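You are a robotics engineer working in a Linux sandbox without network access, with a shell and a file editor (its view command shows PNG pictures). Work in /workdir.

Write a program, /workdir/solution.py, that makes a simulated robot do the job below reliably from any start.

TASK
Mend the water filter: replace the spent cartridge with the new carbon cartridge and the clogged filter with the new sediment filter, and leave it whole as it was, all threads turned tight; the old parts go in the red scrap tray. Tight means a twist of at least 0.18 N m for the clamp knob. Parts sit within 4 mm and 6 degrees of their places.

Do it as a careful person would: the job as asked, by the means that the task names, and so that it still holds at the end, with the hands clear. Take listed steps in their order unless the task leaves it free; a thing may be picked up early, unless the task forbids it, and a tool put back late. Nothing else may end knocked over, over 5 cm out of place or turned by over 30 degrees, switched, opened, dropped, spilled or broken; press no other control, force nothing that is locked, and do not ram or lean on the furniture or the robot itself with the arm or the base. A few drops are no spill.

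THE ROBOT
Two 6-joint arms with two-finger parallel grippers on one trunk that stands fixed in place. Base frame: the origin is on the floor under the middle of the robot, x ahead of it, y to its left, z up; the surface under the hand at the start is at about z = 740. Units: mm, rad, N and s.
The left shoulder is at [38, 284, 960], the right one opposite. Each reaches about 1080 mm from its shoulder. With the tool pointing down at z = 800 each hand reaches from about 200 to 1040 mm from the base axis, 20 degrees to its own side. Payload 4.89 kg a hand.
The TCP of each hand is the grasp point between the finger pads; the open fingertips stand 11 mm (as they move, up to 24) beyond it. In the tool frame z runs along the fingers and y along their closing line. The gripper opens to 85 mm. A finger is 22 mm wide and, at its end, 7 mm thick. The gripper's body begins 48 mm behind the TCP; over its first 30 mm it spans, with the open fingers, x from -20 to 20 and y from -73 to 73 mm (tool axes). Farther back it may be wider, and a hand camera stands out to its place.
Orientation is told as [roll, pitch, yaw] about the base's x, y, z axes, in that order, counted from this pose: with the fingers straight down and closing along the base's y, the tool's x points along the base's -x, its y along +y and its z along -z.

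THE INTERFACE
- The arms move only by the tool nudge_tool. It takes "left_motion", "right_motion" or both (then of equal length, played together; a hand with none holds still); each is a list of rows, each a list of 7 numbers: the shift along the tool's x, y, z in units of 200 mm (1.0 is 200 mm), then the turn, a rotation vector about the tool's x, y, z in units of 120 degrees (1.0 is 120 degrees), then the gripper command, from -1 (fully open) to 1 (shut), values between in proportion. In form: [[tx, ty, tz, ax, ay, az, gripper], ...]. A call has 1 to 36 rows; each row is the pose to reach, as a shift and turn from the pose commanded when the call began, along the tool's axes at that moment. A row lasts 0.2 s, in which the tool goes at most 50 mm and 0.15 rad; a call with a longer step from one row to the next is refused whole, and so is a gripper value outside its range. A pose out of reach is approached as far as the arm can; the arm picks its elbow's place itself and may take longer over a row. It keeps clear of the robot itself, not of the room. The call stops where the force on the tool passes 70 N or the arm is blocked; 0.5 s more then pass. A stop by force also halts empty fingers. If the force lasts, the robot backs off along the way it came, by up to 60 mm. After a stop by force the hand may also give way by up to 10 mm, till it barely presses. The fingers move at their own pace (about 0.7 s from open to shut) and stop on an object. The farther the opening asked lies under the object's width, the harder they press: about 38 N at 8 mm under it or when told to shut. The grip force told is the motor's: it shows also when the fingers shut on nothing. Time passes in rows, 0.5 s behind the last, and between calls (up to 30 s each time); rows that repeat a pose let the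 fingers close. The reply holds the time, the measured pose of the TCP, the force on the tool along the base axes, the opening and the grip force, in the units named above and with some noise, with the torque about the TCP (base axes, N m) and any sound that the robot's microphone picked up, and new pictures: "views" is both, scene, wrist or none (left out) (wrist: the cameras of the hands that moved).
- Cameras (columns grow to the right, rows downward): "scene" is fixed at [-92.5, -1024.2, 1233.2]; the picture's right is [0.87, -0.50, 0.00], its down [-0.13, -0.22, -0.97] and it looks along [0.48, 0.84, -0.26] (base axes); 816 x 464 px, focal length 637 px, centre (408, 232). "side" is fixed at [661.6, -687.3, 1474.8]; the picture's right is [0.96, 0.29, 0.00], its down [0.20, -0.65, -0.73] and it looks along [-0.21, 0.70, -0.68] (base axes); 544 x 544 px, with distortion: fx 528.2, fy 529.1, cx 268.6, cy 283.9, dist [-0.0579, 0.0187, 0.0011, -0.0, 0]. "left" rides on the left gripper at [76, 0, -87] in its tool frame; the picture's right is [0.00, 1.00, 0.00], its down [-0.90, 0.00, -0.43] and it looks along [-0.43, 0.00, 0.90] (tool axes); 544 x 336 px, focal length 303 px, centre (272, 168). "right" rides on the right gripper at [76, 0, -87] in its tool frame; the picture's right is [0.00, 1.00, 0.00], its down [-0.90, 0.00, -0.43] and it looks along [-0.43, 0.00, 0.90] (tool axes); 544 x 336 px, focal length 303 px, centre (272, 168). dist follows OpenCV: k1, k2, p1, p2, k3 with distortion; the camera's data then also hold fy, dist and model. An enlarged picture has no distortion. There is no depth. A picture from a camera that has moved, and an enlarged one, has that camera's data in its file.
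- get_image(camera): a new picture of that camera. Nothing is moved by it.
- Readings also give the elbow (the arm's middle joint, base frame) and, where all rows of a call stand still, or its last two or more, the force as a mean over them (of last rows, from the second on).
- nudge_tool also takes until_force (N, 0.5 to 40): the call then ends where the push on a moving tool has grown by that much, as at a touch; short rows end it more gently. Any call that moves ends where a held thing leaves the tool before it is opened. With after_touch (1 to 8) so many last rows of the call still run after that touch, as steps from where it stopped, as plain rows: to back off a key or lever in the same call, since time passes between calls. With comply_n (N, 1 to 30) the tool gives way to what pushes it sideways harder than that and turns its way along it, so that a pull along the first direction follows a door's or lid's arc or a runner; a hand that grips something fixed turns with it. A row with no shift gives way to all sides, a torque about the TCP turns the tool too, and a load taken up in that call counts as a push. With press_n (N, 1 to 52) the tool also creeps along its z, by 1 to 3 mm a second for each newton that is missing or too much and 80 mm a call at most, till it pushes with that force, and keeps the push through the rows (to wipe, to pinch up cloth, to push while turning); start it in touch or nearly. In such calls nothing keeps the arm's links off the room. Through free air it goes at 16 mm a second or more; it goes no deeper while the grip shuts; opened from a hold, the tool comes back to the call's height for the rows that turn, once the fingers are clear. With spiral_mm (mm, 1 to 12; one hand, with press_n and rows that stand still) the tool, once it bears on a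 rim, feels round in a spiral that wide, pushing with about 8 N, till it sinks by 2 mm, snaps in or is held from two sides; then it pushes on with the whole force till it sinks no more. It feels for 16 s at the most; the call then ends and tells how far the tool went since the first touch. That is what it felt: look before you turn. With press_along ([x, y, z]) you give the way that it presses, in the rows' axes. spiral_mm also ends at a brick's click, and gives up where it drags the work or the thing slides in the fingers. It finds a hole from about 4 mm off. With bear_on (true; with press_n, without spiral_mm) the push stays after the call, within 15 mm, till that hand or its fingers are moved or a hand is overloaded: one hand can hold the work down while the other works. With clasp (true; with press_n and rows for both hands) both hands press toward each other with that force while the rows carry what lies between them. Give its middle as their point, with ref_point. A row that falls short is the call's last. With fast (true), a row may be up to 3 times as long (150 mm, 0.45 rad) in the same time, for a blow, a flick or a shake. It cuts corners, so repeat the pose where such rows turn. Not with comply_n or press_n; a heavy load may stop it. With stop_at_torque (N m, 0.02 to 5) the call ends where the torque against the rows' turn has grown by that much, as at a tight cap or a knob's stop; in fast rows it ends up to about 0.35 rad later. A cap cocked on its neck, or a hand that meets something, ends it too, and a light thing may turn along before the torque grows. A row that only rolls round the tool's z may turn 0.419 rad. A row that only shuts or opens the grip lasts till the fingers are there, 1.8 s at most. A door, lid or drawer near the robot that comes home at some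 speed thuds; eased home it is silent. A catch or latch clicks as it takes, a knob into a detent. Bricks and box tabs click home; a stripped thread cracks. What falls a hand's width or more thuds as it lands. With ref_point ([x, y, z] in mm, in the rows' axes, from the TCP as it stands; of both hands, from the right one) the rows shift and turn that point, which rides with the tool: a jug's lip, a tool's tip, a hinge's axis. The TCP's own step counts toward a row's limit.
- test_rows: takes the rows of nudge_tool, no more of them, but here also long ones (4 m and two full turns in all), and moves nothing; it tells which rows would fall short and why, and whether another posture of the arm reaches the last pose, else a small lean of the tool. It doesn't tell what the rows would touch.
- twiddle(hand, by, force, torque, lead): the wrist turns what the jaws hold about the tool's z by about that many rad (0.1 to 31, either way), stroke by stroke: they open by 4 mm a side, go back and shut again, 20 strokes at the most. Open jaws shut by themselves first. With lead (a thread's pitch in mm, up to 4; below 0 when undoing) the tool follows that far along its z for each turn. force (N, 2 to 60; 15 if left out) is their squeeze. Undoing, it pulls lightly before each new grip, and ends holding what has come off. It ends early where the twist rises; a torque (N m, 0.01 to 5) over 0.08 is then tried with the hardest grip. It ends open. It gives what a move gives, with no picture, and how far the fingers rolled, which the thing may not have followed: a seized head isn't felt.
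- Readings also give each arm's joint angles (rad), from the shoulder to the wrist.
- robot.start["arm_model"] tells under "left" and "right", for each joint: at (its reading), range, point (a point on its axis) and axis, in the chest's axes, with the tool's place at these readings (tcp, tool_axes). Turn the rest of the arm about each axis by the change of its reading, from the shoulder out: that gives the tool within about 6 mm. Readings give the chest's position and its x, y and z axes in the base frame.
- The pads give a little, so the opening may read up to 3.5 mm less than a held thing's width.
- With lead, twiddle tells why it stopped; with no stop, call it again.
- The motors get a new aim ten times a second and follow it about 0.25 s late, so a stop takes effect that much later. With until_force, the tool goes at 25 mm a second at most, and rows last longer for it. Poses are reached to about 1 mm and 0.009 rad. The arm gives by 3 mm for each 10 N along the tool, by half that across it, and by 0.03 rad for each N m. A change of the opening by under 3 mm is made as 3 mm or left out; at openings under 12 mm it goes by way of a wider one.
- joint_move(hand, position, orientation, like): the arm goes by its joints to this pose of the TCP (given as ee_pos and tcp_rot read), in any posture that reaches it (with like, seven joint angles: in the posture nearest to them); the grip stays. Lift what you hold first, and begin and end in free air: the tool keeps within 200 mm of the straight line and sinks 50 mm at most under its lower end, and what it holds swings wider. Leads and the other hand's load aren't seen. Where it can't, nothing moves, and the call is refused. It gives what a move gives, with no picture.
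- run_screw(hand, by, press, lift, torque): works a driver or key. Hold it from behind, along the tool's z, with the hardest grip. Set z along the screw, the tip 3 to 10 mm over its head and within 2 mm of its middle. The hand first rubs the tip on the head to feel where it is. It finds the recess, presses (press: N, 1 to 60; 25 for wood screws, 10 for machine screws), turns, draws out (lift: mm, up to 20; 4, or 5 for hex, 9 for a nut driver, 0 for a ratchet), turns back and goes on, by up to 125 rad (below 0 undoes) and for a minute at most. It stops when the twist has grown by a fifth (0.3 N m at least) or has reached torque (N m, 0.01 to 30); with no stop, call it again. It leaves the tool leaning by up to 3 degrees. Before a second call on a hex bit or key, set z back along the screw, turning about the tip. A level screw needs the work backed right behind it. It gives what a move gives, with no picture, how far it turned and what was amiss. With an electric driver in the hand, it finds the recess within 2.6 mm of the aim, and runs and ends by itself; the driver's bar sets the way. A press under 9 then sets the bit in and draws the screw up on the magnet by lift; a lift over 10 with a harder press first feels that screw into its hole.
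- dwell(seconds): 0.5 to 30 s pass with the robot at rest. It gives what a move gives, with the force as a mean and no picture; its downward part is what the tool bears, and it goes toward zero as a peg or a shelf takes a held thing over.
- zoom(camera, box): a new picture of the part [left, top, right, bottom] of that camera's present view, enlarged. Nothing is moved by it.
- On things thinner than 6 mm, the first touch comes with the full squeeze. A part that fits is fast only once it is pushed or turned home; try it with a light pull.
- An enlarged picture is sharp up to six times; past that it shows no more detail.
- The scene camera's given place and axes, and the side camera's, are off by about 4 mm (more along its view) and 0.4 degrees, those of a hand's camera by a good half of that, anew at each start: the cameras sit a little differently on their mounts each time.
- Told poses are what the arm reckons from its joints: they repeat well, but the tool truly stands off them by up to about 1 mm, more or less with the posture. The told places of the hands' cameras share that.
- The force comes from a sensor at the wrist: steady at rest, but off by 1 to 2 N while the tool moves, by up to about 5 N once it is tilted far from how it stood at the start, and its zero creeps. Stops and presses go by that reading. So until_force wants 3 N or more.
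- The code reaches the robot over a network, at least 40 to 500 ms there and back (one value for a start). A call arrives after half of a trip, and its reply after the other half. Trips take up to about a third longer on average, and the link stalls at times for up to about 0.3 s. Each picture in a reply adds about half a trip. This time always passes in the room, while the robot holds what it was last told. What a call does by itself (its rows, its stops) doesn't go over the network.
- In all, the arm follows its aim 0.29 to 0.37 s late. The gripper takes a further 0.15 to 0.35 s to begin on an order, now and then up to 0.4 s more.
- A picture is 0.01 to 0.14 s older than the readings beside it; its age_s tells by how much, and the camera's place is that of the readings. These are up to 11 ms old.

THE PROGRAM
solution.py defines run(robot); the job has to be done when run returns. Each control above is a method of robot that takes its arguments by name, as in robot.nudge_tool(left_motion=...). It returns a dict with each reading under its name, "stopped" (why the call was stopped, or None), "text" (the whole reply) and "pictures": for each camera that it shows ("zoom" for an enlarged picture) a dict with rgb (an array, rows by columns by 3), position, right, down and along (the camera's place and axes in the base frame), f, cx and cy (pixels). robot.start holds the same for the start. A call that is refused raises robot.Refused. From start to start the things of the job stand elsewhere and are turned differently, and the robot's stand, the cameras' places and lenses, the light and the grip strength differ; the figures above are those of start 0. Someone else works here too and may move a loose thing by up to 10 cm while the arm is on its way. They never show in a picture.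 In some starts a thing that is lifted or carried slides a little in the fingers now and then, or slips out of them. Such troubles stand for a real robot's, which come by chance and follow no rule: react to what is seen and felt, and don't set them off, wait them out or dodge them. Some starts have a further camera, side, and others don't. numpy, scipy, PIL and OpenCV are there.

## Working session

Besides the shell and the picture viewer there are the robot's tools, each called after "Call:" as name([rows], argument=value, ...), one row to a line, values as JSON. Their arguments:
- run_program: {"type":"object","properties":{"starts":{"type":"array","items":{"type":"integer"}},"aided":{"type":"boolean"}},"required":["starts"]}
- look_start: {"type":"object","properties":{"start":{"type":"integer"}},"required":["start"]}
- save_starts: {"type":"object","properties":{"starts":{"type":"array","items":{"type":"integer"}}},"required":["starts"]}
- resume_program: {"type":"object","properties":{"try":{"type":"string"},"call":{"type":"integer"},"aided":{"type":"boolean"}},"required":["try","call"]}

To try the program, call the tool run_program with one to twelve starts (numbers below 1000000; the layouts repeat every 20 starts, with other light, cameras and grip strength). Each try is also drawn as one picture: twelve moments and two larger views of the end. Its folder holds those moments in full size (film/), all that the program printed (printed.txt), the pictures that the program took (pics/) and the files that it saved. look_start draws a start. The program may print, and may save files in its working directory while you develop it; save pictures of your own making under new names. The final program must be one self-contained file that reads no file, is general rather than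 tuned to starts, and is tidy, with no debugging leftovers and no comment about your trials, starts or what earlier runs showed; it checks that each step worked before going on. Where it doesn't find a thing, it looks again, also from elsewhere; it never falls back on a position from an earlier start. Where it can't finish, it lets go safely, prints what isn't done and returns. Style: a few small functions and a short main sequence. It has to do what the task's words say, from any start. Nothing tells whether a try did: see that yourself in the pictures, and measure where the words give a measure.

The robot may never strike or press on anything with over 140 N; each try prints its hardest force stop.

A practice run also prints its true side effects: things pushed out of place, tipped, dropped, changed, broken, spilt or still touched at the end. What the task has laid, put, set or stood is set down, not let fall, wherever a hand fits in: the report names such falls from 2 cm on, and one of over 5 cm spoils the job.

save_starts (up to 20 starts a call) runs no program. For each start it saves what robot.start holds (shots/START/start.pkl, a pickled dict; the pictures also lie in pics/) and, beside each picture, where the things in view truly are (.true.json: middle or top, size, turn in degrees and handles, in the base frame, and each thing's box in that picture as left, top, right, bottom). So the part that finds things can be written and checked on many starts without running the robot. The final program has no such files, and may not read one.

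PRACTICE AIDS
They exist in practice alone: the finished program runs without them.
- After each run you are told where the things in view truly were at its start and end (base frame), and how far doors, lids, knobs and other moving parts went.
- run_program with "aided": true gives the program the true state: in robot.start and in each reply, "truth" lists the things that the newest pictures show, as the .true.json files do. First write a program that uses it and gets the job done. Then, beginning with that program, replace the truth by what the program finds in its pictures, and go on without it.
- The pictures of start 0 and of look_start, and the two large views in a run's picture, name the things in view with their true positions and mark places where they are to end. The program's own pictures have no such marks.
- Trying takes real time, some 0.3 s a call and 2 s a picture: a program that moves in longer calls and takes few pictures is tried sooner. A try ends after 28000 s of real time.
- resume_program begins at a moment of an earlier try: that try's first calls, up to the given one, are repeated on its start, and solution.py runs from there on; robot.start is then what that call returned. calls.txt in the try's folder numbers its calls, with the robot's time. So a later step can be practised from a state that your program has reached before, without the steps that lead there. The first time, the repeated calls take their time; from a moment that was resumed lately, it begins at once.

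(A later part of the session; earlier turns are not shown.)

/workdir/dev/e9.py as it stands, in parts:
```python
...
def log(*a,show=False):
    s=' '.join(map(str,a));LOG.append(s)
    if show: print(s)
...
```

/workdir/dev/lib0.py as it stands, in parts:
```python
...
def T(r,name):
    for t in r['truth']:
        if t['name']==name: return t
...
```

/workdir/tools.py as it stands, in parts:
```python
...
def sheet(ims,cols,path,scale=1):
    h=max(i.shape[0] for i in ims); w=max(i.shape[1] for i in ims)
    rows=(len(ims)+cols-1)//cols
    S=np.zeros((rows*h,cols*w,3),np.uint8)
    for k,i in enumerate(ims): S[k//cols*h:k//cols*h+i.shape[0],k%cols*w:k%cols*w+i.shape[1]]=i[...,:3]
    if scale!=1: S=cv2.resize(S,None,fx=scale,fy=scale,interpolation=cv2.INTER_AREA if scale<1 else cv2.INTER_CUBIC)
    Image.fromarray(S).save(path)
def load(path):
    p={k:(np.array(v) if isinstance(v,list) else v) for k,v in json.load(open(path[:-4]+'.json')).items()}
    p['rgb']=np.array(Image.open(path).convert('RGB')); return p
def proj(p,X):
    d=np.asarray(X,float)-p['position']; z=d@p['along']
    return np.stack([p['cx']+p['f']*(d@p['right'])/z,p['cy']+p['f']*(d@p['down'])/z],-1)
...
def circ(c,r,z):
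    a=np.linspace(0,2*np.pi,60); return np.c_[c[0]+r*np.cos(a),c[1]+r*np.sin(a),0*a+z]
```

Call:
run_program(starts=[11,12,13,14,15,16,17,18,19,25], aided=true)

```text
start 11: the program ran to its end; ended at 624 s after 205 calls; force stops 0; side effects: none; picture: runs/011_start11/film.png
truly, at the start (base frame, mm): water filter middle [591.0, -25.0, 827.0], turned -66.0 degrees; carbon cartridge middle [520.0, 185.0, 781.0], turned -90.0 degrees; sediment filter middle [520.0, 275.0, 765.0], turned -90.0 degrees; clear housing middle [578.0, 5.0, 834.0], turned -66.0 degrees; clamp knob middle [578.0, 5.0, 909.0], turned -66.0 degrees; spent cartridge middle [578.0, 5.0, 807.0], turned -66.0 degrees; clogged filter middle [578.0, 5.0, 866.0], turned -66.0 degrees; filter scrap top [632.0, -308.0, 744.0], turned -115.0 degrees; grey tray middle [600.0, 229.0, 747.0], turned -90.0 degrees; red scrap tray middle [632.0, -308.0, 755.0], turned -115.0 degrees; leaflet middle [878.0, -49.0, 873.0], turned -88.0 degrees
truly, at the end (base frame, mm): water filter middle [570.0, 20.0, 827.0], turned -96.0 degrees; carbon cartridge middle [573.0, 52.0, 807.0], turned -151.0 degrees; sediment filter middle [573.0, 53.0, 866.0], turned -110.0 degrees; clear housing middle [574.0, 53.0, 834.0], turned -65.0 degrees; clamp knob middle [574.0, 52.0, 909.0], turned -108.0 degrees; spent cartridge middle [586.0, -322.0, 766.0], turned -49.0 degrees; clogged filter middle [657.0, -278.0, 765.0], turned 5.0 degrees; filter scrap top [632.0, -308.0, 744.0], turned -115.0 degrees; grey tray middle [600.0, 229.0, 747.0], turned -90.0 degrees; leaflet middle [878.0, -49.0, 873.0], turned -88.0 degrees; red scrap tray middle [632.0, -308.0, 755.0], turned -115.0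 degrees
!! MOVED pre spent cartridge water filter [591.0, -25.0, 827.0] -66.0 -> [565.0, 35.0, 837.0] -109.0 7 t 301.7
!! MOVED pre spent cartridge spent cartridge [578.0, 5.0, 807.0] -66.0 -> [573.0, 66.0, 815.0] -109.0 7 t 301.7
!! MOVED pre spent cartridge water filter [565.0, 35.0, 837.0] -109.0 -> [570.0, 20.0, 827.0] -96.0 0 t 306.4
!! MOVED pre spent cartridge spent cartridge [573.0, 66.0, 815.0] -109.0 -> [574.0, 53.0, 807.0] -86.0 0 t 306.4
put spent cartridge 51.60000000000002
!! MOVED released clogged filter [647.0, -276.0, 765.0] -6.0 -> [657.0, -278.0, 765.0] 5.0 0 t 334.8
torque 0.8:0.30 2.2:0.57 []

start 12: the program ran to its end; ended at 683 s after 197 calls; force stops 0; side effects: none; picture: runs/011_start12/film.png
truly, at the start (base frame, mm): water filter middle [568.0, -52.0, 827.0], turned -107.0 degrees; carbon cartridge middle [529.0, 217.0, 781.0], turned -109.0 degrees; sediment filter middle [559.0, 302.0, 765.0], turned -109.0 degrees; clear housing middle [577.0, -21.0, 834.0], turned -107.0 degrees; clamp knob middle [577.0, -21.0, 909.0], turned -107.0 degrees; spent cartridge middle [577.0, -21.0, 807.0], turned -107.0 degrees; clogged filter middle [577.0, -21.0, 866.0], turned -107.0 degrees; filter scrap top [600.0, -301.0, 744.0], turned -69.0 degrees; grey tray middle [619.0, 233.0, 747.0], turned -109.0 degrees; red scrap tray middle [600.0, -301.0, 755.0], turned -69.0 degrees
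truly, at the end (base frame, mm): water filter middle [568.0, -52.0, 827.0], turned -107.0 degrees; carbon cartridge middle [577.0, -21.0, 807.0], turned -150.0 degrees; sediment filter middle [578.0, -21.0, 866.0], turned -139.0 degrees; clear housing middle [578.0, -21.0, 834.0], turned -106.0 degrees; clamp knob middle [577.0, -21.0, 909.0], turned -169.0 degrees; spent cartridge middle [633.0, -254.0, 767.0], turned 20.0 degrees; clogged filter middle [587.0, -275.0, 765.0], turned -132.0 degrees; filter scrap top [600.0, -302.0, 744.0], turned -69.0 degrees; grey tray middle [619.0, 233.0, 747.0], turned -109.0 degrees; leaflet middle [915.0, -37.0, 873.0], turned -92.0 degrees; red scrap tray middle [600.0, -302.0, 755.0], turned -69.0 degrees
put spent cartridge 36.200000000000045
!! MOVED released clogged filter [587.0, -268.0, 765.0] -126.0 -> [587.0, -275.0, 765.0] -132.0 0 t 357.9
put clear housing 28.600000000000023
torque 0.8:0.19 2.3:0.34 3.8:0.39 5.2:0.51 []

start 13: the program ran to its end; ended at 639 s after 194 calls; force stops 0; side effects: none; picture: runs/011_start13/film.png
truly, at the start (base frame, mm): water filter middle [693.0, 19.0, 827.0], turned -62.0 degrees; carbon cartridge middle [563.0, 207.0, 781.0], turned -91.0 degrees; sediment filter middle [565.0, 297.0, 765.0], turned -91.0 degrees; clear housing middle [678.0, 48.0, 834.0], turned -62.0 degrees; clamp knob middle [678.0, 48.0, 909.0], turned -62.0 degrees; spent cartridge middle [678.0, 48.0, 807.0], turned -62.0 degrees; clogged filter middle [678.0, 48.0, 866.0], turned -62.0 degrees; filter scrap top [653.0, -263.0, 744.0], turned -100.0 degrees; grey tray middle [644.0, 250.0, 747.0], turned -91.0 degrees
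truly, at the end (base frame, mm): water filter middle [693.0, 19.0, 827.0], turned -63.0 degrees; carbon cartridge middle [678.0, 48.0, 807.0], turned -152.0 degrees; sediment filter middle [678.0, 48.0, 866.0], turned -118.0 degrees; clear housing middle [678.0, 47.0, 834.0], turned -62.0 degrees; clamp knob middle [678.0, 48.0, 909.0], turned -110.0 degrees; spent cartridge middle [653.0, -224.0, 823.0], turned 1.0 degrees; clogged filter middle [660.0, -228.0, 765.0], turned -123.0 degrees; filter scrap top [653.0, -263.0, 744.0], turned -100.0 degrees; leaflet middle [918.0, 83.0, 873.0], turned -88.0 degrees; grey tray middle [644.0, 250.0, 747.0], turned -91.0 degrees; red scrap tray middle [653.0, -263.0, 755.0], turned -100.0 degrees
put spent cartridge 52.0
torque 1.0:0.49 []

start 14: the program ran to its end; ended at 657 s after 197 calls; force stops 0; side effects: none; picture: runs/011_start14/film.png
truly, at the start (base frame, mm): water filter middle [702.0, -20.0, 827.0], turned -136.0 degrees; carbon cartridge middle [549.0, 215.0, 781.0], turned -84.0 degrees; sediment filter middle [539.0, 304.0, 765.0], turned -84.0 degrees; clear housing middle [725.0, 2.0, 834.0], turned -136.0 degrees; clamp knob middle [725.0, 2.0, 909.0], turned -136.0 degrees; spent cartridge middle [725.0, 2.0, 807.0], turned -136.0 degrees; clogged filter middle [725.0, 2.0, 866.0], turned -136.0 degrees; filter scrap top [641.0, -261.0, 744.0], turned -94.0 degrees; red scrap tray middle [641.0, -261.0, 755.0], turned -94.0 degrees; grey tray middle [624.0, 268.0, 747.0], turned -84.0 degrees
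truly, at the end (base frame, mm): water filter middle [702.0, -20.0, 827.0], turned -136.0 degrees; carbon cartridge middle [726.0, 3.0, 807.0], turned -74.0 degrees; sediment filter middle [726.0, 2.0, 866.0], turned -74.0 degrees; clear housing middle [726.0, 3.0, 834.0], turned -136.0 degrees; clamp knob middle [725.0, 2.0, 909.0], turned -171.0 degrees; spent cartridge middle [656.0, -222.0, 823.0], turned -55.0 degrees; clogged filter middle [644.0, -226.0, 765.0], turned -146.0 degrees; filter scrap top [641.0, -261.0, 744.0], turned -94.0 degrees; leaflet middle [930.0, -9.0, 873.0], turned -89.0 degrees; red scrap tray middle [641.0, -261.0, 755.0], turned -94.0 degrees; grey tray middle [624.0, 268.0, 747.0], turned -84.0 degrees
put spent cartridge 51.200000000000045
put clear housing 28.0
torque 0.9:0.38 2.2:0.26 3.7:0.37 5.1:0.53 []

start 15: the program ran to its end; ended at 643 s after 209 calls; force stops 0; side effects: none; picture: runs/011_start15/film.png
truly, at the start (base frame, mm): water filter middle [526.0, 4.0, 827.0], turned -79.0 degrees; carbon cartridge middle [488.0, 222.0, 781.0], turned -83.0 degrees; sediment filter middle [478.0, 311.0, 765.0], turned -83.0 degrees; clear housing middle [519.0, 36.0, 834.0], turned -79.0 degrees; clamp knob middle [519.0, 36.0, 909.0], turned -79.0 degrees; spent cartridge middle [519.0, 36.0, 807.0], turned -79.0 degrees; clogged filter middle [519.0, 36.0, 866.0], turned -79.0 degrees; filter scrap top [544.0, -224.0, 744.0], turned -102.0 degrees; grey tray middle [562.0, 276.0, 747.0], turned -83.0 degrees; red scrap tray middle [544.0, -224.0, 755.0], turned -102.0 degrees; leaflet middle [801.0, -81.0, 873.0], turned -77.0 degrees
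truly, at the end (base frame, mm): water filter middle [490.0, 30.0, 827.0], turned -107.0 degrees; carbon cartridge middle [499.0, 61.0, 807.0], turned -87.0 degrees; sediment filter middle [500.0, 61.0, 866.0], turned -113.0 degrees; clear housing middle [499.0, 61.0, 834.0], turned -89.0 degrees; clamp knob middle [500.0, 61.0, 909.0], turned -112.0 degrees; spent cartridge middle [538.0, -258.0, 781.0], turned 2.0 degrees; clogged filter middle [553.0, -188.0, 765.0], turned 1.0 degrees; filter scrap top [544.0, -224.0, 744.0], turned -102.0 degrees; grey tray middle [563.0, 276.0, 747.0], turned -83.0 degrees; leaflet middle [801.0, -81.0, 873.0], turned -77.0 degrees; red scrap tray middle [544.0, -224.0, 755.0], turned -102.0 degrees
!! MOVED pre carbon cartridge water filter [526.0, 4.0, 827.0] -79.0 -> [490.0, 30.0, 827.0] -107.0 0 t 336.7
!! MOVED pre carbon cartridge carbon cartridge [488.0, 222.0, 781.0] -83.0 -> [514.0, 232.0, 783.0] -82.0 2 t 336.7
!! MOVED pre carbon cartridge carbon cartridge [514.0, 232.0, 783.0] -82.0 -> [538.0, 241.0, 781.0] -78.0 0 t 341.7
torque 0.7:0.36 2.2:0.38 3.7:0.22 5.1:0.41 6.4:0.30 7.7:0.56 []

start 16: the program ran to its end; ended at 612 s after 199 calls; force stops 0; side effects: none; picture: runs/011_start16/film.png
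truly, at the start (base frame, mm): water filter middle [587.0, 26.0, 827.0], turned -119.0 degrees; carbon cartridge middle [544.0, 253.0, 781.0], turned -101.0 degrees; sediment filter middle [561.0, 342.0, 765.0], turned -101.0 degrees; clear housing middle [602.0, 55.0, 834.0], turned -119.0 degrees; clamp knob middle [602.0, 55.0, 909.0], turned -119.0 degrees; spent cartridge middle [602.0, 55.0, 807.0], turned -119.0 degrees; clogged filter middle [602.0, 55.0, 866.0], turned -119.0 degrees; filter scrap top [602.0, -243.0, 744.0], turned -117.0 degrees; grey tray middle [631.0, 283.0, 747.0], turned -101.0 degrees; red scrap tray middle [602.0, -243.0, 755.0], turned -117.0 degrees
truly, at the end (base frame, mm): water filter middle [584.0, 27.0, 827.0], turned -121.0 degrees; carbon cartridge middle [600.0, 55.0, 807.0], turned -91.0 degrees; sediment filter middle [600.0, 54.0, 866.0], turned -142.0 degrees; clear housing middle [601.0, 55.0, 834.0], turned -129.0 degrees; clamp knob middle [601.0, 55.0, 909.0], turned -173.0 degrees; spent cartridge middle [586.0, -275.0, 781.0], turned -38.0 degrees; clogged filter middle [618.0, -211.0, 765.0], turned -36.0 degrees; filter scrap top [602.0, -243.0, 744.0], turned -117.0 degrees; grey tray middle [631.0, 283.0, 747.0], turned -101.0 degrees; leaflet middle [902.0, 97.0, 873.0], turned -93.0 degrees; red scrap tray middle [602.0, -243.0, 755.0], turned -117.0 degrees
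   lift clamp knob rel [  0.  -0. -20.] tilt 1 w 30.8 t 238.9
   across clogged filter rel [ -0.  -1. -11.] tilt 1 w 44.5 t 285.8
!! MOVED pre carbon cartridge carbon cartridge [544.0, 253.0, 781.0] -101.0 -> [585.0, 264.0, 781.0] -100.0 0 t 323.1
torque 0.9:0.52 []

start 17: the program ran to its end; ended at 633 s after 201 calls; force stops 0; side effects: none; picture: runs/011_start17/film.png
truly, at the start (base frame, mm): water filter middle [757.0, 35.0, 827.0], turned -120.0 degrees; carbon cartridge middle [609.0, 266.0, 781.0], turned -92.0 degrees; sediment filter middle [612.0, 356.0, 765.0], turned -92.0 degrees; clear housing middle [774.0, 63.0, 834.0], turned -120.0 degrees; clamp knob middle [774.0, 63.0, 909.0], turned -120.0 degrees; spent cartridge middle [774.0, 63.0, 807.0], turned -120.0 degrees; clogged filter middle [774.0, 63.0, 866.0], turned -120.0 degrees; filter scrap top [678.0, -245.0, 744.0], turned -99.0 degrees; red scrap tray middle [678.0, -245.0, 755.0], turned -99.0 degrees
truly, at the end (base frame, mm): water filter middle [755.0, 36.0, 827.0], turned -125.0 degrees; carbon cartridge middle [657.0, 297.0, 781.0], turned -86.0 degrees; sediment filter middle [773.0, 62.0, 791.0], turned -108.0 degrees; clear housing middle [773.0, 62.0, 834.0], turned -126.0 degrees; clamp knob middle [774.0, 63.0, 909.0], turned -177.0 degrees; spent cartridge middle [868.0, -90.0, 763.0], turned 0.0 degrees; clogged filter middle [683.0, -211.0, 765.0], turned -160.0 degrees; filter scrap top [678.0, -246.0, 744.0], turned -99.0 degrees; leaflet middle [980.0, -80.0, 873.0], turned -90.0 degrees; grey tray middle [691.0, 308.0, 747.0], turned -92.0 degrees; red scrap tray middle [678.0, -246.0, 755.0], turned -99.0 degrees
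put spent cartridge 51.700000000000045
!! MOVED pre carbon cartridge spent cartridge [863.0, -90.0, 763.0] 180.0 -> [868.0, -90.0, 763.0] 0.0 90 t 335.5
   grip carbon cartridge rel [ 48.  31. -13.] tilt 0 w 29.6 t 339.9
   lift carbon cartridge rel [  48.   32. -249.] tilt 0 w 29.6 t 344.0
   across carbon cartridge rel [-116.  234. -248.] tilt 0 w 29.6 t 346.9
   lower carbon cartridge rel [-116.  234. -204.] tilt 0 w 29.6 t 348.2
!! STOP put stopped in row 5 (left hand): the arm was blocked (forearm on something outside); the commanded pose is now the measured one [ 892.4 -175.5  867.1] 29.6 358.2
put carbon cartridge 57.10000000000002
torque 0.9:0.41 2.3:0.33 3.8:0.44 5.2:0.22 6.8:0.43 8.1:0.44 9.6:0.29 11.3:0.31 []

start 18: the program ran to its end; ended at 678 s after 201 calls; force stops 0; side effects: none; picture: runs/011_start18/film.png
truly, at the start (base frame, mm): water filter middle [646.0, -24.0, 827.0], turned -22.0 degrees; carbon cartridge middle [585.0, 146.0, 781.0], turned -93.0 degrees; sediment filter middle [589.0, 236.0, 765.0], turned -93.0 degrees; clear housing middle [616.0, -12.0, 834.0], turned -22.0 degrees; clamp knob middle [616.0, -12.0, 909.0], turned -22.0 degrees; spent cartridge middle [616.0, -12.0, 807.0], turned -22.0 degrees; clogged filter middle [616.0, -12.0, 866.0], turned -22.0 degrees; filter scrap top [579.0, -235.0, 744.0], turned -98.0 degrees; red scrap tray middle [579.0, -235.0, 755.0], turned -98.0 degrees
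truly, at the end (base frame, mm): water filter middle [644.0, -26.0, 827.0], turned -27.0 degrees; carbon cartridge middle [615.0, -11.0, 807.0], turned -157.0 degrees; sediment filter middle [615.0, -10.0, 866.0], turned -117.0 degrees; clear housing middle [615.0, -12.0, 834.0], turned -26.0 degrees; clamp knob middle [615.0, -11.0, 909.0], turned -58.0 degrees; spent cartridge middle [575.0, -253.0, 781.0], turned 52.0 degrees; clogged filter middle [584.0, -200.0, 765.0], turned -83.0 degrees; filter scrap top [579.0, -235.0, 744.0], turned -98.0 degrees; grey tray middle [667.0, 187.0, 747.0], turned -93.0 degrees; red scrap tray middle [579.0, -235.0, 755.0], turned -98.0 degrees; leaflet middle [920.0, -52.0, 873.0], turned -89.0 degrees
torque 0.9:0.34 2.2:0.21 3.8:0.28 5.2:0.38 6.6:0.35 8.0:0.44 9.4:0.35 11.0:0.65 []

start 19: the program ran to its end; ended at 637 s after 207 calls; force stops 0; side effects: none; picture: runs/011_start19/film.png
truly, at the start (base frame, mm): water filter middle [628.0, -44.0, 827.0], turned -66.0 degrees; carbon cartridge middle [587.0, 227.0, 781.0], turned -100.0 degrees; sediment filter middle [603.0, 316.0, 765.0], turned -100.0 degrees; clear housing middle [615.0, -15.0, 834.0], turned -66.0 degrees; clamp knob middle [615.0, -15.0, 909.0], turned -66.0 degrees; spent cartridge middle [615.0, -15.0, 807.0], turned -66.0 degrees; clogged filter middle [615.0, -15.0, 866.0], turned -66.0 degrees; filter scrap top [669.0, -310.0, 744.0], turned -57.0 degrees; red scrap tray middle [669.0, -310.0, 755.0], turned -57.0 degrees; grey tray middle [674.0, 258.0, 747.0], turned -100.0 degrees
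truly, at the end (base frame, mm): water filter middle [625.0, -33.0, 827.0], turned -65.0 degrees; carbon cartridge middle [611.0, -4.0, 807.0], turned -155.0 degrees; sediment filter middle [612.0, -3.0, 866.0], turned -125.0 degrees; clear housing middle [612.0, -4.0, 834.0], turned -69.0 degrees; clamp knob middle [612.0, -3.0, 909.0], turned -109.0 degrees; spent cartridge middle [687.0, -341.0, 781.0], turned -75.0 degrees; clogged filter middle [648.0, -280.0, 765.0], turned -85.0 degrees; filter scrap top [669.0, -310.0, 744.0], turned -57.0 degrees; leaflet middle [930.0, -15.0, 873.0], turned -90.0 degrees; grey tray middle [674.0, 258.0, 747.0], turned -100.0 degrees; red scrap tray middle [669.0, -310.0, 755.0], turned -57.0 degrees
!! MOVED pre spent cartridge water filter [628.0, -44.0, 827.0] -66.0 -> [614.0, -13.0, 844.0] -66.0 14 t 307.7
!! MOVED pre spent cartridge spent cartridge [615.0, -15.0, 807.0] -66.0 -> [603.0, 13.0, 816.0] -66.0 14 t 307.7
!! MOVED pre spent cartridge water filter [614.0, -13.0, 844.0] -66.0 -> [625.0, -33.0, 827.0] -65.0 0 t 312.5
!! MOVED pre spent cartridge spent cartridge [603.0, 13.0, 816.0] -66.0 -> [612.0, -4.0, 807.0] -65.0 0 t 312.5
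   lift carbon cartridge rel [  0.   0. -14.] tilt 3 w 44.5 t 356.4
   across carbon cartridge rel [  0.   0. -14.] tilt 3 w 44.5 t 358.9
   lower carbon cartridge rel [ -0.  -0. -14.] tilt 3 w 44.5 t 360.5
put carbon cartridge 137.5
put clear housing 29.899999999999977
   grip clamp knob rel [ -5.  -0. -15.] tilt 1 w 30.8 t 436.6
   lift clamp knob rel [ -5.  -0. -16.] tilt 2 w 30.8 t 441.4
   across clamp knob rel [ -5.   2. -15.] tilt 3 w 30.8 t 443.8
   lower clamp knob rel [ -5.   2. -16.] tilt 3 w 30.8 t 445.4
torque 0.9:0.39 2.5:0.44 3.9:0.40 5.3:0.50 []

start 25: the program ran to its end; ended at 674 s after 197 calls; force stops 0; side effects: none; picture: runs/011_start25/film.png
truly, at the start (base frame, mm): water filter middle [573.0, -27.0, 827.0], turned -117.0 degrees; carbon cartridge middle [581.0, 185.0, 781.0], turned -86.0 degrees; sediment filter middle [574.0, 275.0, 765.0], turned -86.0 degrees; clear housing middle [588.0, 2.0, 834.0], turned -117.0 degrees; clamp knob middle [588.0, 2.0, 909.0], turned -117.0 degrees; spent cartridge middle [588.0, 2.0, 807.0], turned -117.0 degrees; clogged filter middle [588.0, 2.0, 866.0], turned -117.0 degrees; filter scrap top [680.0, -265.0, 744.0], turned -89.0 degrees; grey tray middle [657.0, 236.0, 747.0], turned -86.0 degrees; red scrap tray middle [680.0, -265.0, 755.0], turned -89.0 degrees
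truly, at the end (base frame, mm): water filter middle [573.0, -27.0, 827.0], turned -117.0 degrees; carbon cartridge middle [589.0, 2.0, 807.0], turned -57.0 degrees; sediment filter middle [588.0, 3.0, 866.0], turned -126.0 degrees; clear housing middle [588.0, 1.0, 834.0], turned -118.0 degrees; clamp knob middle [588.0, 2.0, 909.0], turned -171.0 degrees; spent cartridge middle [627.0, -201.0, 784.0], turned -73.0 degrees; clogged filter middle [684.0, -234.0, 765.0], turned -141.0 degrees; filter scrap top [680.0, -265.0, 744.0], turned -89.0 degrees; grey tray middle [657.0, 236.0, 747.0], turned -86.0 degrees; leaflet middle [917.0, 10.0, 873.0], turned -93.0 degrees; red scrap tray middle [680.0, -265.0, 755.0], turned -89.0 degrees
put spent cartridge 52.10000000000002
!! MOVED released clogged filter [680.0, -230.0, 765.0] -147.0 -> [684.0, -234.0, 765.0] -141.0 0 t 351.7
torque 0.8:0.26 2.3:0.37 3.7:0.12 5.1:0.52 []
```

```bash
cd /workdir; cat > dev/dp.py <<'E'
import sys,pickle,numpy as np
from scipy.spatial.transform import Rotation as Rot
D=pickle.load(open(sys.argv[1]+'/data.pkl','rb'))
for i,d in enumerate(D):
    if int(sys.argv[2])<=i<int(sys.argv[3]) and d['tag'][0]!='z': print(i,d['tag'],d['p'],np.round(Rot.from_matrix(d['R']@np.diag([-1,1,-1])).as_euler('xyz',degrees=True),1),d['w'])
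E
python3 dev/dp.py runs/011_start19 26 46; grep -E 'pick|scrap' runs/011_start19/log.txt | tr '\n' ';'; echo; python3 dev/dp.py runs/011_start13 33 44;  grep -E 'pick|scrap' runs/011_start13/log.txt | tr '\n' ';'
```

```text
26 pre clogged filter [616.3 -14.5 953.7] [  0.    0.  -20.3] 66.3
28 grip [615.  -15.6 874. ] [  0.   -0.1 -20.3] 44.5
29 lift [ 615.   -15.6 1030.1] [  0.    0.  -20.3] 44.5
30 across [ 642.1 -223.2 1029.1] [  0.1  -0.4 -35.5] 44.5
31 lower [ 648.1 -280.8  803.5] [ -0.    0.2 -40.3] 44.5
32 released [ 648.1 -279.1  871. ] [ -0.1  -0.3 -40.3] 60.5
33 pre spent cartridge [616.4 -14.2 897.4] [ -0.4 -40.  -19.8] 65.9
35 pre spent cartridge [602.4  13.4 909.6] [  0.1 -40.1 -20. ] 66.3
37 pre spent cartridge [612.2  -4.2 900.3] [  0.1 -40.1 -20. ] 66.3
39 grip [611.3  -3.6 820.1] [  0.1 -40.  -20. ] 44.5
40 lift [ 611.6   -3.3 1029.3] [  0.1 -40.  -20. ] 44.5
41 across [ 687.5 -338.8 1031.1] [  0.2 -40.3 -30.4] 44.5
42 lower [ 686.9 -341.1  823.9] [ -0.4 -39.8 -29.6] 44.5
43 released [ 686.7 -340.4  903.6] [ -0.3 -39.8 -29.6] 60.1
44 pre carbon cartridge [586.8 227.6 874.2] [  0.  -40.2  29.9] 65.9
pick clamp knob -6.0 0;pick clear housing -20 54.68369870457789;pick clogged filter -20 51.85898968231605;scrap -40 20.605048097814304;pick spent cartridge -20 35.343647693045334;pick spent cartridge -20 42.97463413982165;pick spent cartridge -20 34.92406869867586;scrap -30 16.792470550846083;pick carbon cartridge 30 24.97795936385603;pick sediment filter 0 39.0;pick clear housing 0 76.04035656570737;pick clamp knob 0.0 0;
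33 pre spent cartridge [679.6  48.8 899.9] [ -0.2 -40.  -19.9] 66.2
35 grip [678.9  47.8 820.2] [ -0.1 -40.  -20. ] 44.6
36 lift [ 679.    47.7 1029.8] [ -0.2 -40.  -19.9] 44.6
37 across [ 654.4 -221.2 1028.2] [ -0.5 -40.2  42.5] 44.6
38 lower [ 652.  -225.  1011.2] [ -0.7 -40.   43.9] 44.6
39 released [ 651.3 -224.6  946. ] [ -0.6 -40.   43.9] 60.1
40 pre carbon cartridge [562.4 206.6 874.3] [ -0.1 -40.1  40.3] 65.9
42 grip [563.  207.6 794.2] [ -0.1 -40.1  40.2] 44.6
43 lift [ 563.5  207.  1029.4] [ -0.2 -40.1  40.3] 44.6
pick clamp knob -2.0 0;pick clear housing -20 56.99004084921857;pick clogged filter -20 54.172364191277055;scrap -80 21.215617139954887;pick spent cartridge -20 34.04441258424315;scrap 60 25.06181573057433;pick carbon cartridge 40 25.18617870680758;pick sediment filter 0 39.0;pick clear housing 0 72.10355399826848;pick clamp knob 0.0 0;
```

```bash
cd /workdir
python3 dev/dp.py runs/011_start17 37 46; grep -E 'pick carbon|scrap' runs/011_start17/log.txt | tr '\n' ';'; echo; python3 dev/dp.py runs/011_start16 37 46;  grep -E 'pick carbon|scrap' runs/011_start16/log.txt | tr '\n' ';'; cat > dev/show.py <<'E'
import sys,pickle; sys.path.insert(0,'/workdir')
from tools import *
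ims=[]
for a in sys.argv[2:]:
    r,idx=a.split(':'); D=pickle.load(open(f'/workdir/runs/{r}/data.pkl','rb'))
    for i in idx.split(','): ims.append(cv2.imdecode(D[int(i)]['pic']['rgb'],1))
sheet(ims,int(sys.argv[1]),'/workdir/v.png')
E
python3 dev/show.py 3 011_start17:39,40,42 011_start16:39,40,42
```

```text
37 across [ 699.2 -188.5 1028.6] [ -0.2 -40.4  43.5] 45.5
38 lower [ 697.2 -190.8 1020.4] [ -0.6 -39.9  44.7] 45.5
39 released [ 697.4 -189.8  945.7] [ -0.5 -39.8  44.6] 59.6
40 pre carbon cartridge [608.9 266.9 874.5] [ -0.1 -40.   40.4] 65.5
42 grip [608.8 265.9 793.9] [ -0.1 -40.   40.4] 29.6
43 lift [ 609.3  265.3 1029.8] [ -0.1 -40.   40.4] 29.6
44 across [ 772.7   63.2 1029.5] [  0.1 -39.8 -30.2] 29.6
45 lower [773.3  63.1 984.5] [  0.  -39.8 -30.1] 29.6
scrap -80 20.98773079389821;scrap 70 28.16623457711816;pick carbon cartridge 40 25.571994900731163;
37 across [ 587.7 -249.2 1030.7] [ -0.2 -39.8  44.4] 45.6
38 lower [ 586.4 -275.2  824.6] [ -0.1 -40.2  50. ] 45.6
39 released [ 585.7 -273.1  880.4] [ -0.4 -40.   50. ] 60.8
40 pre carbon cartridge [543.6 252.6 874.2] [  0.5 -40.3  29.6] 66.9
42 pre carbon cartridge [585.1 264.  873.7] [ -0.4 -40.1 -39.6] 66.9
44 grip [585.3 264.3 794.7] [ -0.4 -40.  -40.1] 45.6
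45 lift [ 584.5  263.7 1029. ] [ -0.4 -40.  -40.1] 45.6
scrap 40 21.335646049720722;scrap 50 28.151265341490458;pick carbon cartridge 30 25.43005996700451;pick carbon cartridge -40 21.321462315077063;
```

View /workdir/v.png

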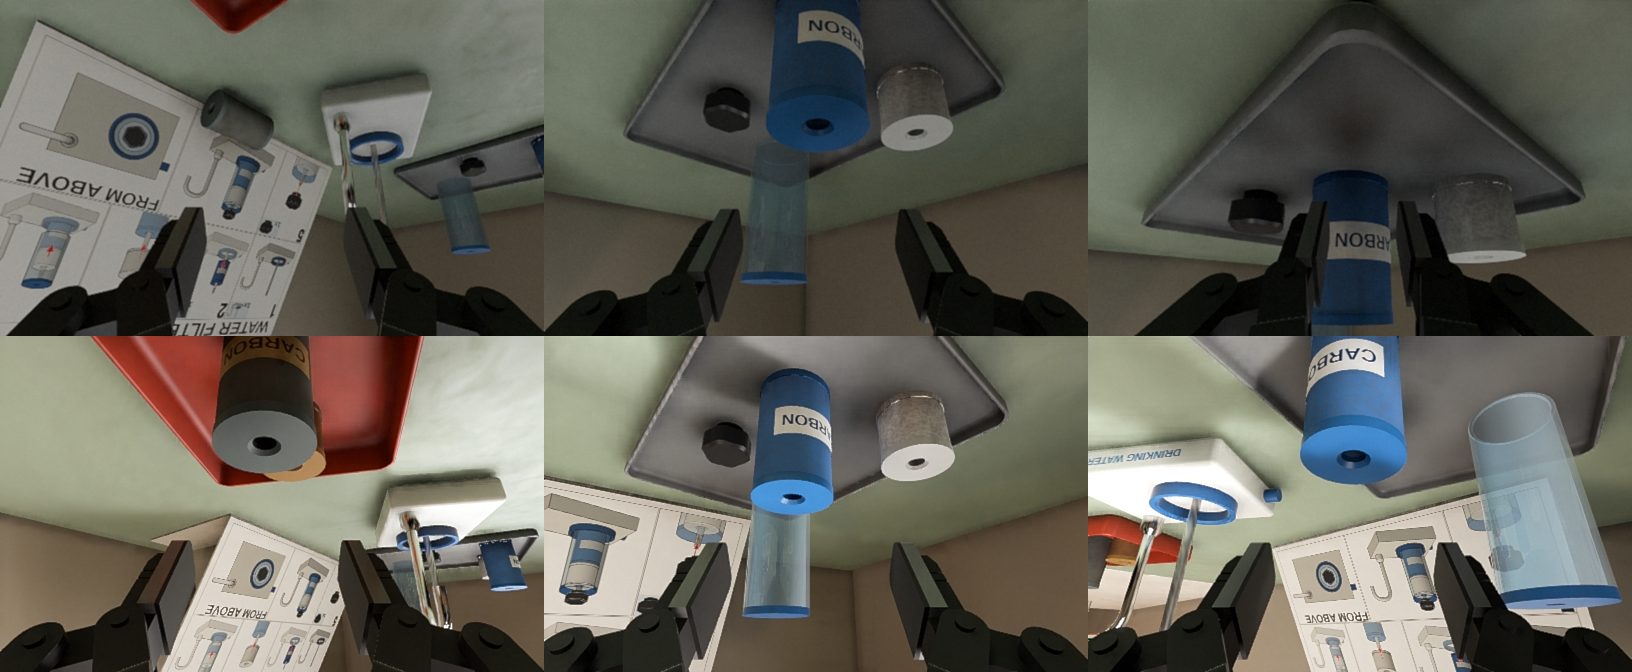

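```bash
cd /workdir
cat > dev/data.py <<'E'
import sys,pickle,glob; sys.path.insert(0,'/workdir')
from tools import *
def shots(pattern,tags=None):
    for f in sorted(glob.glob(f'/workdir/runs/{pattern}/data.pkl')):
        for i,d in enumerate(pickle.load(open(f,'rb'))):
            if tags is None or d['tag'] in tags:
                d['pic']['rgb']=cv2.imdecode(d['pic']['rgb'],1); d['T']={t['name']:t for t in d.get('truth') or []}; d['id']=f.split('/')[-2]+':%d'%i
                yield d
E
cat > dev/c1.py <<'E'
from data import *
from collections import defaultdict
S=defaultdict(list); ref={}
def samp(p,X):
    uv=proj(p,X); ok=(uv[:,0]>2)&(uv[:,0]<541)&(uv[:,1]>2)&(uv[:,1]<205)
    if ok.mean()<.7: return None
    uv=uv[ok].astype(int); return np.median(np.log(p['rgb'][uv[:,1],uv[:,0]]+4.),0)
for d in shots('01[01]_*'):
    run=d['id'].split(':')[0]; p=d['pic']; T=d['T']
    if d['tag']=='survey' and run not in ref: ref[run]=np.median(np.log(p['rgb'][:200].reshape(-1,3)+4.),0); print(run,np.exp(ref[run]).round())
    if d['tag'] not in('survey','pre clogged filter','pre clear housing','pre sediment filter','pre clamp knob','pre carbon cartridge','pre spent cartridge'): continue
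    def add(k,X):
        v=samp(p,X)
        if v is not None: S[k].append(v-ref[run])
    for n,t in T.items():
        if 'centre' not in t or t['tilt']>3: continue
        c=t['centre']; z=t['foot_top_z'][1]; a=np.arctan2(*(p['position']-c)[1::-1])+np.linspace(-1,1,20)
        side=lambda r,z:np.c_[c[0]+r*np.cos(a),c[1]+r*np.sin(a),0*a+z]
        if n in('carbon cartridge','sediment filter') and z<830:
            add(n+' top',circ(c,16,z))
            if np.linalg.norm((p['position']-c)[:2])>70: add(n+' side',side(23,z-12))
        if n=='clear housing': add('lid',circ(c,25,z))
        if n=='clamp knob': add('knob top',circ(c,9,z))
        if n=='clogged filter' and d['tag']=='pre clogged filter': add(n+' top',circ(c,16,z)); add(n+' side',side(23,z-15))
        if n=='spent cartridge' and d['tag']=='pre spent cartridge': add(n+' top',circ(c,16,z)); add(n+' side',side(23,z-15))
        if n in('grey tray','red scrap tray') and d['tag']=='survey': add(n,circ(c,50,744))
        if n=='water filter' and d['tag']=='survey':
            y=np.radians(t['yaw']); add('base',circ(np.array(c[:2])+35*np.array([np.cos(y),np.sin(y)]),15,770))
for k,v in S.items():
    v=np.array(v); F=np.c_[v.mean(1),v[:,2]-v[:,0],v[:,0]+v[:,2]-2*v[:,1],v[:,0]-v[:,1],v[:,1]-v[:,2]]
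    print(k.ljust(22),len(v),' | '.join(n+' %5.2f %5.2f %5.2f'%tuple(np.percentile(F[:,i],[0,50,100])) for i,n in enumerate(['L','B-R','mag','R-G','G-B'])))
E
cd dev; python3 c1.py
```

```text
010_start1 [112. 111.  94.]
010_start10 [141. 137. 116.]
010_start4 [147. 141. 116.]
010_start5 [161. 161. 139.]
010_start6 [146. 145. 124.]
010_start7 [134. 117.  96.]
010_start8 [122. 113.  91.]
010_start9 [126. 119. 100.]
011_start11 [126. 127. 108.]
011_start12 [131. 131. 113.]
011_start13 [118. 116.  97.]
011_start14 [103. 100.  79.]
011_start15 [130. 131. 116.]
011_start16 [182. 183. 156.]
011_start17 [131. 138. 123.]
011_start18 [131. 134. 113.]
011_start19 [115. 115.  97.]
011_start25 [128. 135. 116.]
base                   34 L -0.86  0.27  0.50 | B-R  0.02  0.10  1.08 | mag -0.05  0.14  0.21 | R-G -0.57  0.02  0.06 | G-B -0.55 -0.12 -0.06
carbon cartridge top   58 L -1.04 -0.46  0.09 | B-R  0.43  1.09  1.58 | mag -0.41 -0.04  0.19 | R-G -0.99 -0.56 -0.12 | G-B -0.59 -0.51 -0.31
carbon cartridge side  65 L -1.32 -0.83 -0.39 | B-R  0.13  0.80  1.34 | mag -0.26  0.02  0.28 | R-G -0.80 -0.39  0.07 | G-B -0.54 -0.41 -0.20
lid                    79 L -0.96 -0.55  0.04 | B-R  0.51  1.08  1.46 | mag -0.33 -0.03  0.38 | R-G -0.87 -0.54 -0.09 | G-B -0.60 -0.53 -0.30
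knob top               125 L -1.71 -1.09 -0.17 | B-R -0.07  0.06  1.32 | mag -0.24  0.17  0.26 | R-G -0.77  0.06  0.14 | G-B -0.57 -0.11 -0.04
red scrap tray         16 L -0.47 -0.33  0.03 | B-R -0.90 -0.76 -0.60 | mag  0.59  0.73  0.81 | R-G  0.61  0.74  0.85 | G-B -0.02  0.02  0.06
sediment filter top    53 L -0.13  0.15  0.42 | B-R -0.12  0.01  0.13 | mag  0.04  0.13  0.16 | R-G -0.03  0.06  0.13 | G-B -0.12 -0.06  0.01
sediment filter side   57 L -0.90 -0.38  0.19 | B-R -0.23 -0.11  0.15 | mag -0.02  0.11  0.17 | R-G -0.06  0.10  0.18 | G-B -0.11  0.00  0.07
grey tray              17 L -0.57 -0.41 -0.20 | B-R -0.03  0.05  0.16 | mag  0.07  0.13  0.19 | R-G -0.03  0.05  0.10 | G-B -0.14 -0.10 -0.06
clogged filter top     18 L -0.56 -0.36  0.04 | B-R -0.87 -0.77  0.69 | mag -0.20 -0.12  0.03 | R-G -0.33  0.32  0.36 | G-B -0.36  0.44  0.52
clogged filter side    18 L -1.38 -0.90 -0.11 | B-R -1.42 -0.88  0.08 | mag -0.40 -0.04  0.07 | R-G -0.06  0.41  0.51 | G-B -0.02  0.46  0.91
spent cartridge top    20 L -1.36 -0.59 -0.13 | B-R -1.14  0.09  0.18 | mag -0.35  0.04  0.08 | R-G -0.10 -0.02  0.39 | G-B -0.12 -0.07  0.75
spent cartridge side   20 L -1.42 -1.04 -0.45 | B-R -0.27 -0.06  0.06 | mag -0.08 -0.01  0.09 | R-G -0.03  0.03  0.10 | G-B -0.06  0.04  0.17
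```

```bash
cd /workdir
cat > dev/vis.py <<'E'
import numpy as np, cv2
from scipy.spatial.transform import Rotation
Z = np.array([0., 0, 1])
def unit(v): return v / np.linalg.norm(v, axis=-1, keepdims=True)
def turn(v): return Rotation.from_rotvec(np.radians(v)).as_matrix()
def polygon(radius, sides=36):
    a = np.arange(sides) * 2 * np.pi / sides
    return radius * np.c_[np.cos(a), np.sin(a)]
def rectangle(x, y, middle=0):
    return np.array([[x, y], [-x, y], [-x, -y], [x, -y]]) + [middle, 0]
def prism(corners, low, high):
    a = np.c_[corners, np.zeros(len(corners))]
    side = np.roll(a, -1, 0) - a
    along, up = unit(side), np.tile(Z, (len(a), 1))
    out = np.cross(along, Z)
    shares = np.linspace(.1, .9, 50 // len(a)) if len(a) < 20 else [0, .5]
    edges = [(a + s * side + z * Z, along, out, way * up) for s in shares for z, way in ((low, -1), (high, 1))]
    edges += [(a + z * Z, up, out, np.roll(out, 1, 0)) for z in np.arange(low + 3, high - 2, 5)]
    return np.concatenate(edges, axis=1)

class View:
    def __init__(s, pic, mount=np.zeros(6), white=None, hidden=()):
        s.f, s.centre = pic['f'], np.array([pic['cx'], pic['cy']]) - .5
        s.eye, s.axes = np.array(pic['position']), np.array([pic[k] for k in ('right', 'down', 'along')])
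        s.eye, s.axes = s.mounted(mount)
        s.rgb = cv2.GaussianBlur(pic['rgb'].astype(np.float32) + 4, (0, 0), .8)
        s.white = np.median(s.rgb[:200].reshape(-1, 3), 0) if white is None else white
        s.free = np.ones(s.rgb.shape[:2], np.float32)
        for *c, r in hidden:
            d = (c - s.eye) @ s.axes[2]
            if d > r: cv2.circle(s.free, tuple(s.project(np.array(c)).astype(int).tolist()), int(r * s.f / d), 0, -1)
    def mounted(s, m):
        return s.eye + m[:3] @ s.axes, turn(m[3:]) @ s.axes
    def project(s, X, mount=np.zeros(6)):
        eye, axes = s.mounted(mount)
        d = (X - eye) @ axes.T
        return s.centre + s.f * d[..., :2] / np.maximum(d[..., 2:], 1)
    def sample(s, image, uv):
        flat = uv.reshape(-1, 2).astype(np.float32)
        v = np.concatenate([cv2.remap(image, flat[None, i:i + 30000], None, cv2.INTER_LINEAR)[0] for i in range(0, len(flat), 30000)])
        return v.reshape(uv.shape[:-1] + image.shape[2:])
    def outline(s, shape, c, M, creases=True):
        P, T, N1, N2 = shape @ M.T
        X = P + c[..., None, :]
        f1, f2 = ((s.eye - X) * N1).sum(-1) > 0, ((s.eye - X) * N2).sum(-1) > 0
        uv = s.project(X)
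        normal = unit(s.project(X + T) - uv + 1e-9)[..., ::-1] * [1, -1]
        shown = (f1 != f2) | (f1 & f2 & (abs((N1 * N2).sum(-1)) < .1) & creases)
        return X, uv, normal, shown

def nearest_edges(view, X, uv, normal, reach):
    scale = view.f / ((X - view.eye) @ view.axes[2])
    steps = np.linspace(-reach, reach, 25)
    spots = uv[:, None] + (steps * scale[:, None])[..., None] * normal[:, None]
    line = view.sample(view.rgb, spots)
    slope = np.linalg.norm(line[:, 2:] - line[:, :-2], axis=-1) / (line.mean((1, 2))[:, None] + 10)
    slope *= view.sample(view.free, spots).min(1, keepdims=True) > .99
    k = (slope * np.exp(-(steps[1:-1] / reach) ** 2))[:, 1:-1].argmax(1) + 1
    a, b, c = (slope[np.arange(len(k)), k + i] for i in (-1, 0, 1))
    peak = (b >= a) & (b > c)
    offset = steps[k + 1] + peak * (a - c) / (a - 2 * b + c - 1e-9) / 2 * (steps[1] - steps[0])
    contrast = np.linalg.norm(line[:, -1] - line[:, 0], axis=-1) / (line.mean((1, 2)) + 10)
    return offset, peak * np.minimum(np.maximum(b, contrast) / .15, 1) , normal / scale[:, None]

def fit(views, shape, c, M, slack, reaches=(6, 4, 2.5, 1.5, 1.2), creases=True):
    slack = np.r_[slack, np.zeros(12 - len(slack))]
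    q = np.zeros(12)
    def posed(q):
        x = q * slack
        return c + x[:3], turn(x[3:6]) @ M, x[6:]
    for reach in reaches:
        J, gap, weight = [], [], []
        for v in views:
            c1, M1, mount = posed(q)
            X, uv, normal, shown = v.outline(shape, c1, M1, creases)
            P = shape[0][shown]
            def image(q):
                c1, M1, mount = posed(q)
                return v.project(P @ M1.T + c1, mount)
            uv = image(q)
            o, w, n = nearest_edges(v, X[shown], uv, normal[shown], reach)
            J.append(np.array([((image(q + d) - uv) * n).sum(1) for d in np.eye(12) * .01]).T / .01)
            gap.append(o); weight.append(w)
        J, gap, weight = np.concatenate(J), np.concatenate(gap), np.concatenate(weight)
        step = np.zeros(12)
        for width in (1, .5, .3, .2, .2):
            w = weight / (1 + ((gap - J @ step) / (reach * width)) ** 2) ** 2
            step = np.linalg.solve((J.T * w) @ J + np.eye(12), (J.T * w) @ gap - q)
        q += step
    res = gap - J @ step
    return (*posed(q), np.mean(weight * (abs(res) < .6)), np.sqrt((w * res ** 2).sum() / w.sum()))
E
cat > dev/t1.py <<'E'
from data import *
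from vis import *
from collections import defaultdict
R=defaultdict(list)
for d in shots('011_*'): R[d['id'].split(':')[0]].append(d)
LID=prism(polygon(29),-6,0)
mounts={}
for run,D in R.items():
    cal=[d for d in D if d['tag']=='zcal']; k=cal[0]['T']['clamp knob']['centre']
    V=[View(d['pic']) for d in cal]
    c,M,m,s,r=fit(V,LID,np.array([k[0],k[1],898.]),np.eye(3),[5,5,0,0,0,0,2,2,2,.3,.3,.3],(8,6,4,2.5,1.5,1.2))
    V=[View(d['pic'],m) for d in cal]
    each=[fit([v],LID,c,M,[5,5,5])[0]-c for v in V]
    print(run,(c[:2]-k[:2]).round(2),m.round(2),'%.2f %.3f'%(s,r),np.abs(each).max(0).round(2))
    mounts[run]=(m,c)
pickle.dump(mounts,open('mounts.pkl','wb'))
E
cd dev; time python3 t1.py
```

```text
011_start11 [-0.47 -0.62] [ 1.33 -0.43 -1.14 -0.1  -0.17 -0.4 ] 0.81 0.095 [0.2  0.14 0.34]
011_start12 [ 0.6 -0.3] [-0.06 -0.81 -2.17  0.08 -0.02  0.14] 0.76 0.097 [0.33 0.2  0.67]
011_start13 [-0.   -0.67] [-1.39 -0.32 -1.87 -0.11 -0.04  0.14] 0.80 0.089 [0.2  0.08 0.48]
011_start14 [-0.11 -0.79] [-0.06 -1.19 -1.99  0.06 -0.39  0.09] 0.79 0.103 [0.19 0.24 0.62]
011_start15 [ 0.07 -0.55] [ 0.16  0.81 -0.34 -0.17 -0.    0.09] 0.80 0.081 [0.06 0.04 0.13]
011_start16 [-0.17  0.68] [ 1.97 -0.39  2.    0.17 -0.12  0.08] 0.86 0.095 [0.11 0.3  0.36]
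011_start17 [-0.16 -0.08] [-0.65 -1.14 -1.65 -0.1   0.27 -0.07] 0.80 0.084 [0.1  0.13 0.24]
011_start18 [-0.27 -0.22] [-1.42 -1.   -1.47 -0.03 -0.08 -0.01] 0.78 0.091 [0.15 0.23 0.61]
011_start19 [0.22 0.5 ] [-0.78  0.33 -4.66 -0.12  0.07  0.01] 0.83 0.088 [0.28 0.09 0.37]
011_start25 [-0.27 -0.67] [-0.58 -2.22 -1.89 -0.13  0.05  0.32] 0.80 0.086 [0.15 0.21 0.21]
real	0m3.344s
user	0m3.028s
sys	0m0.427s
```

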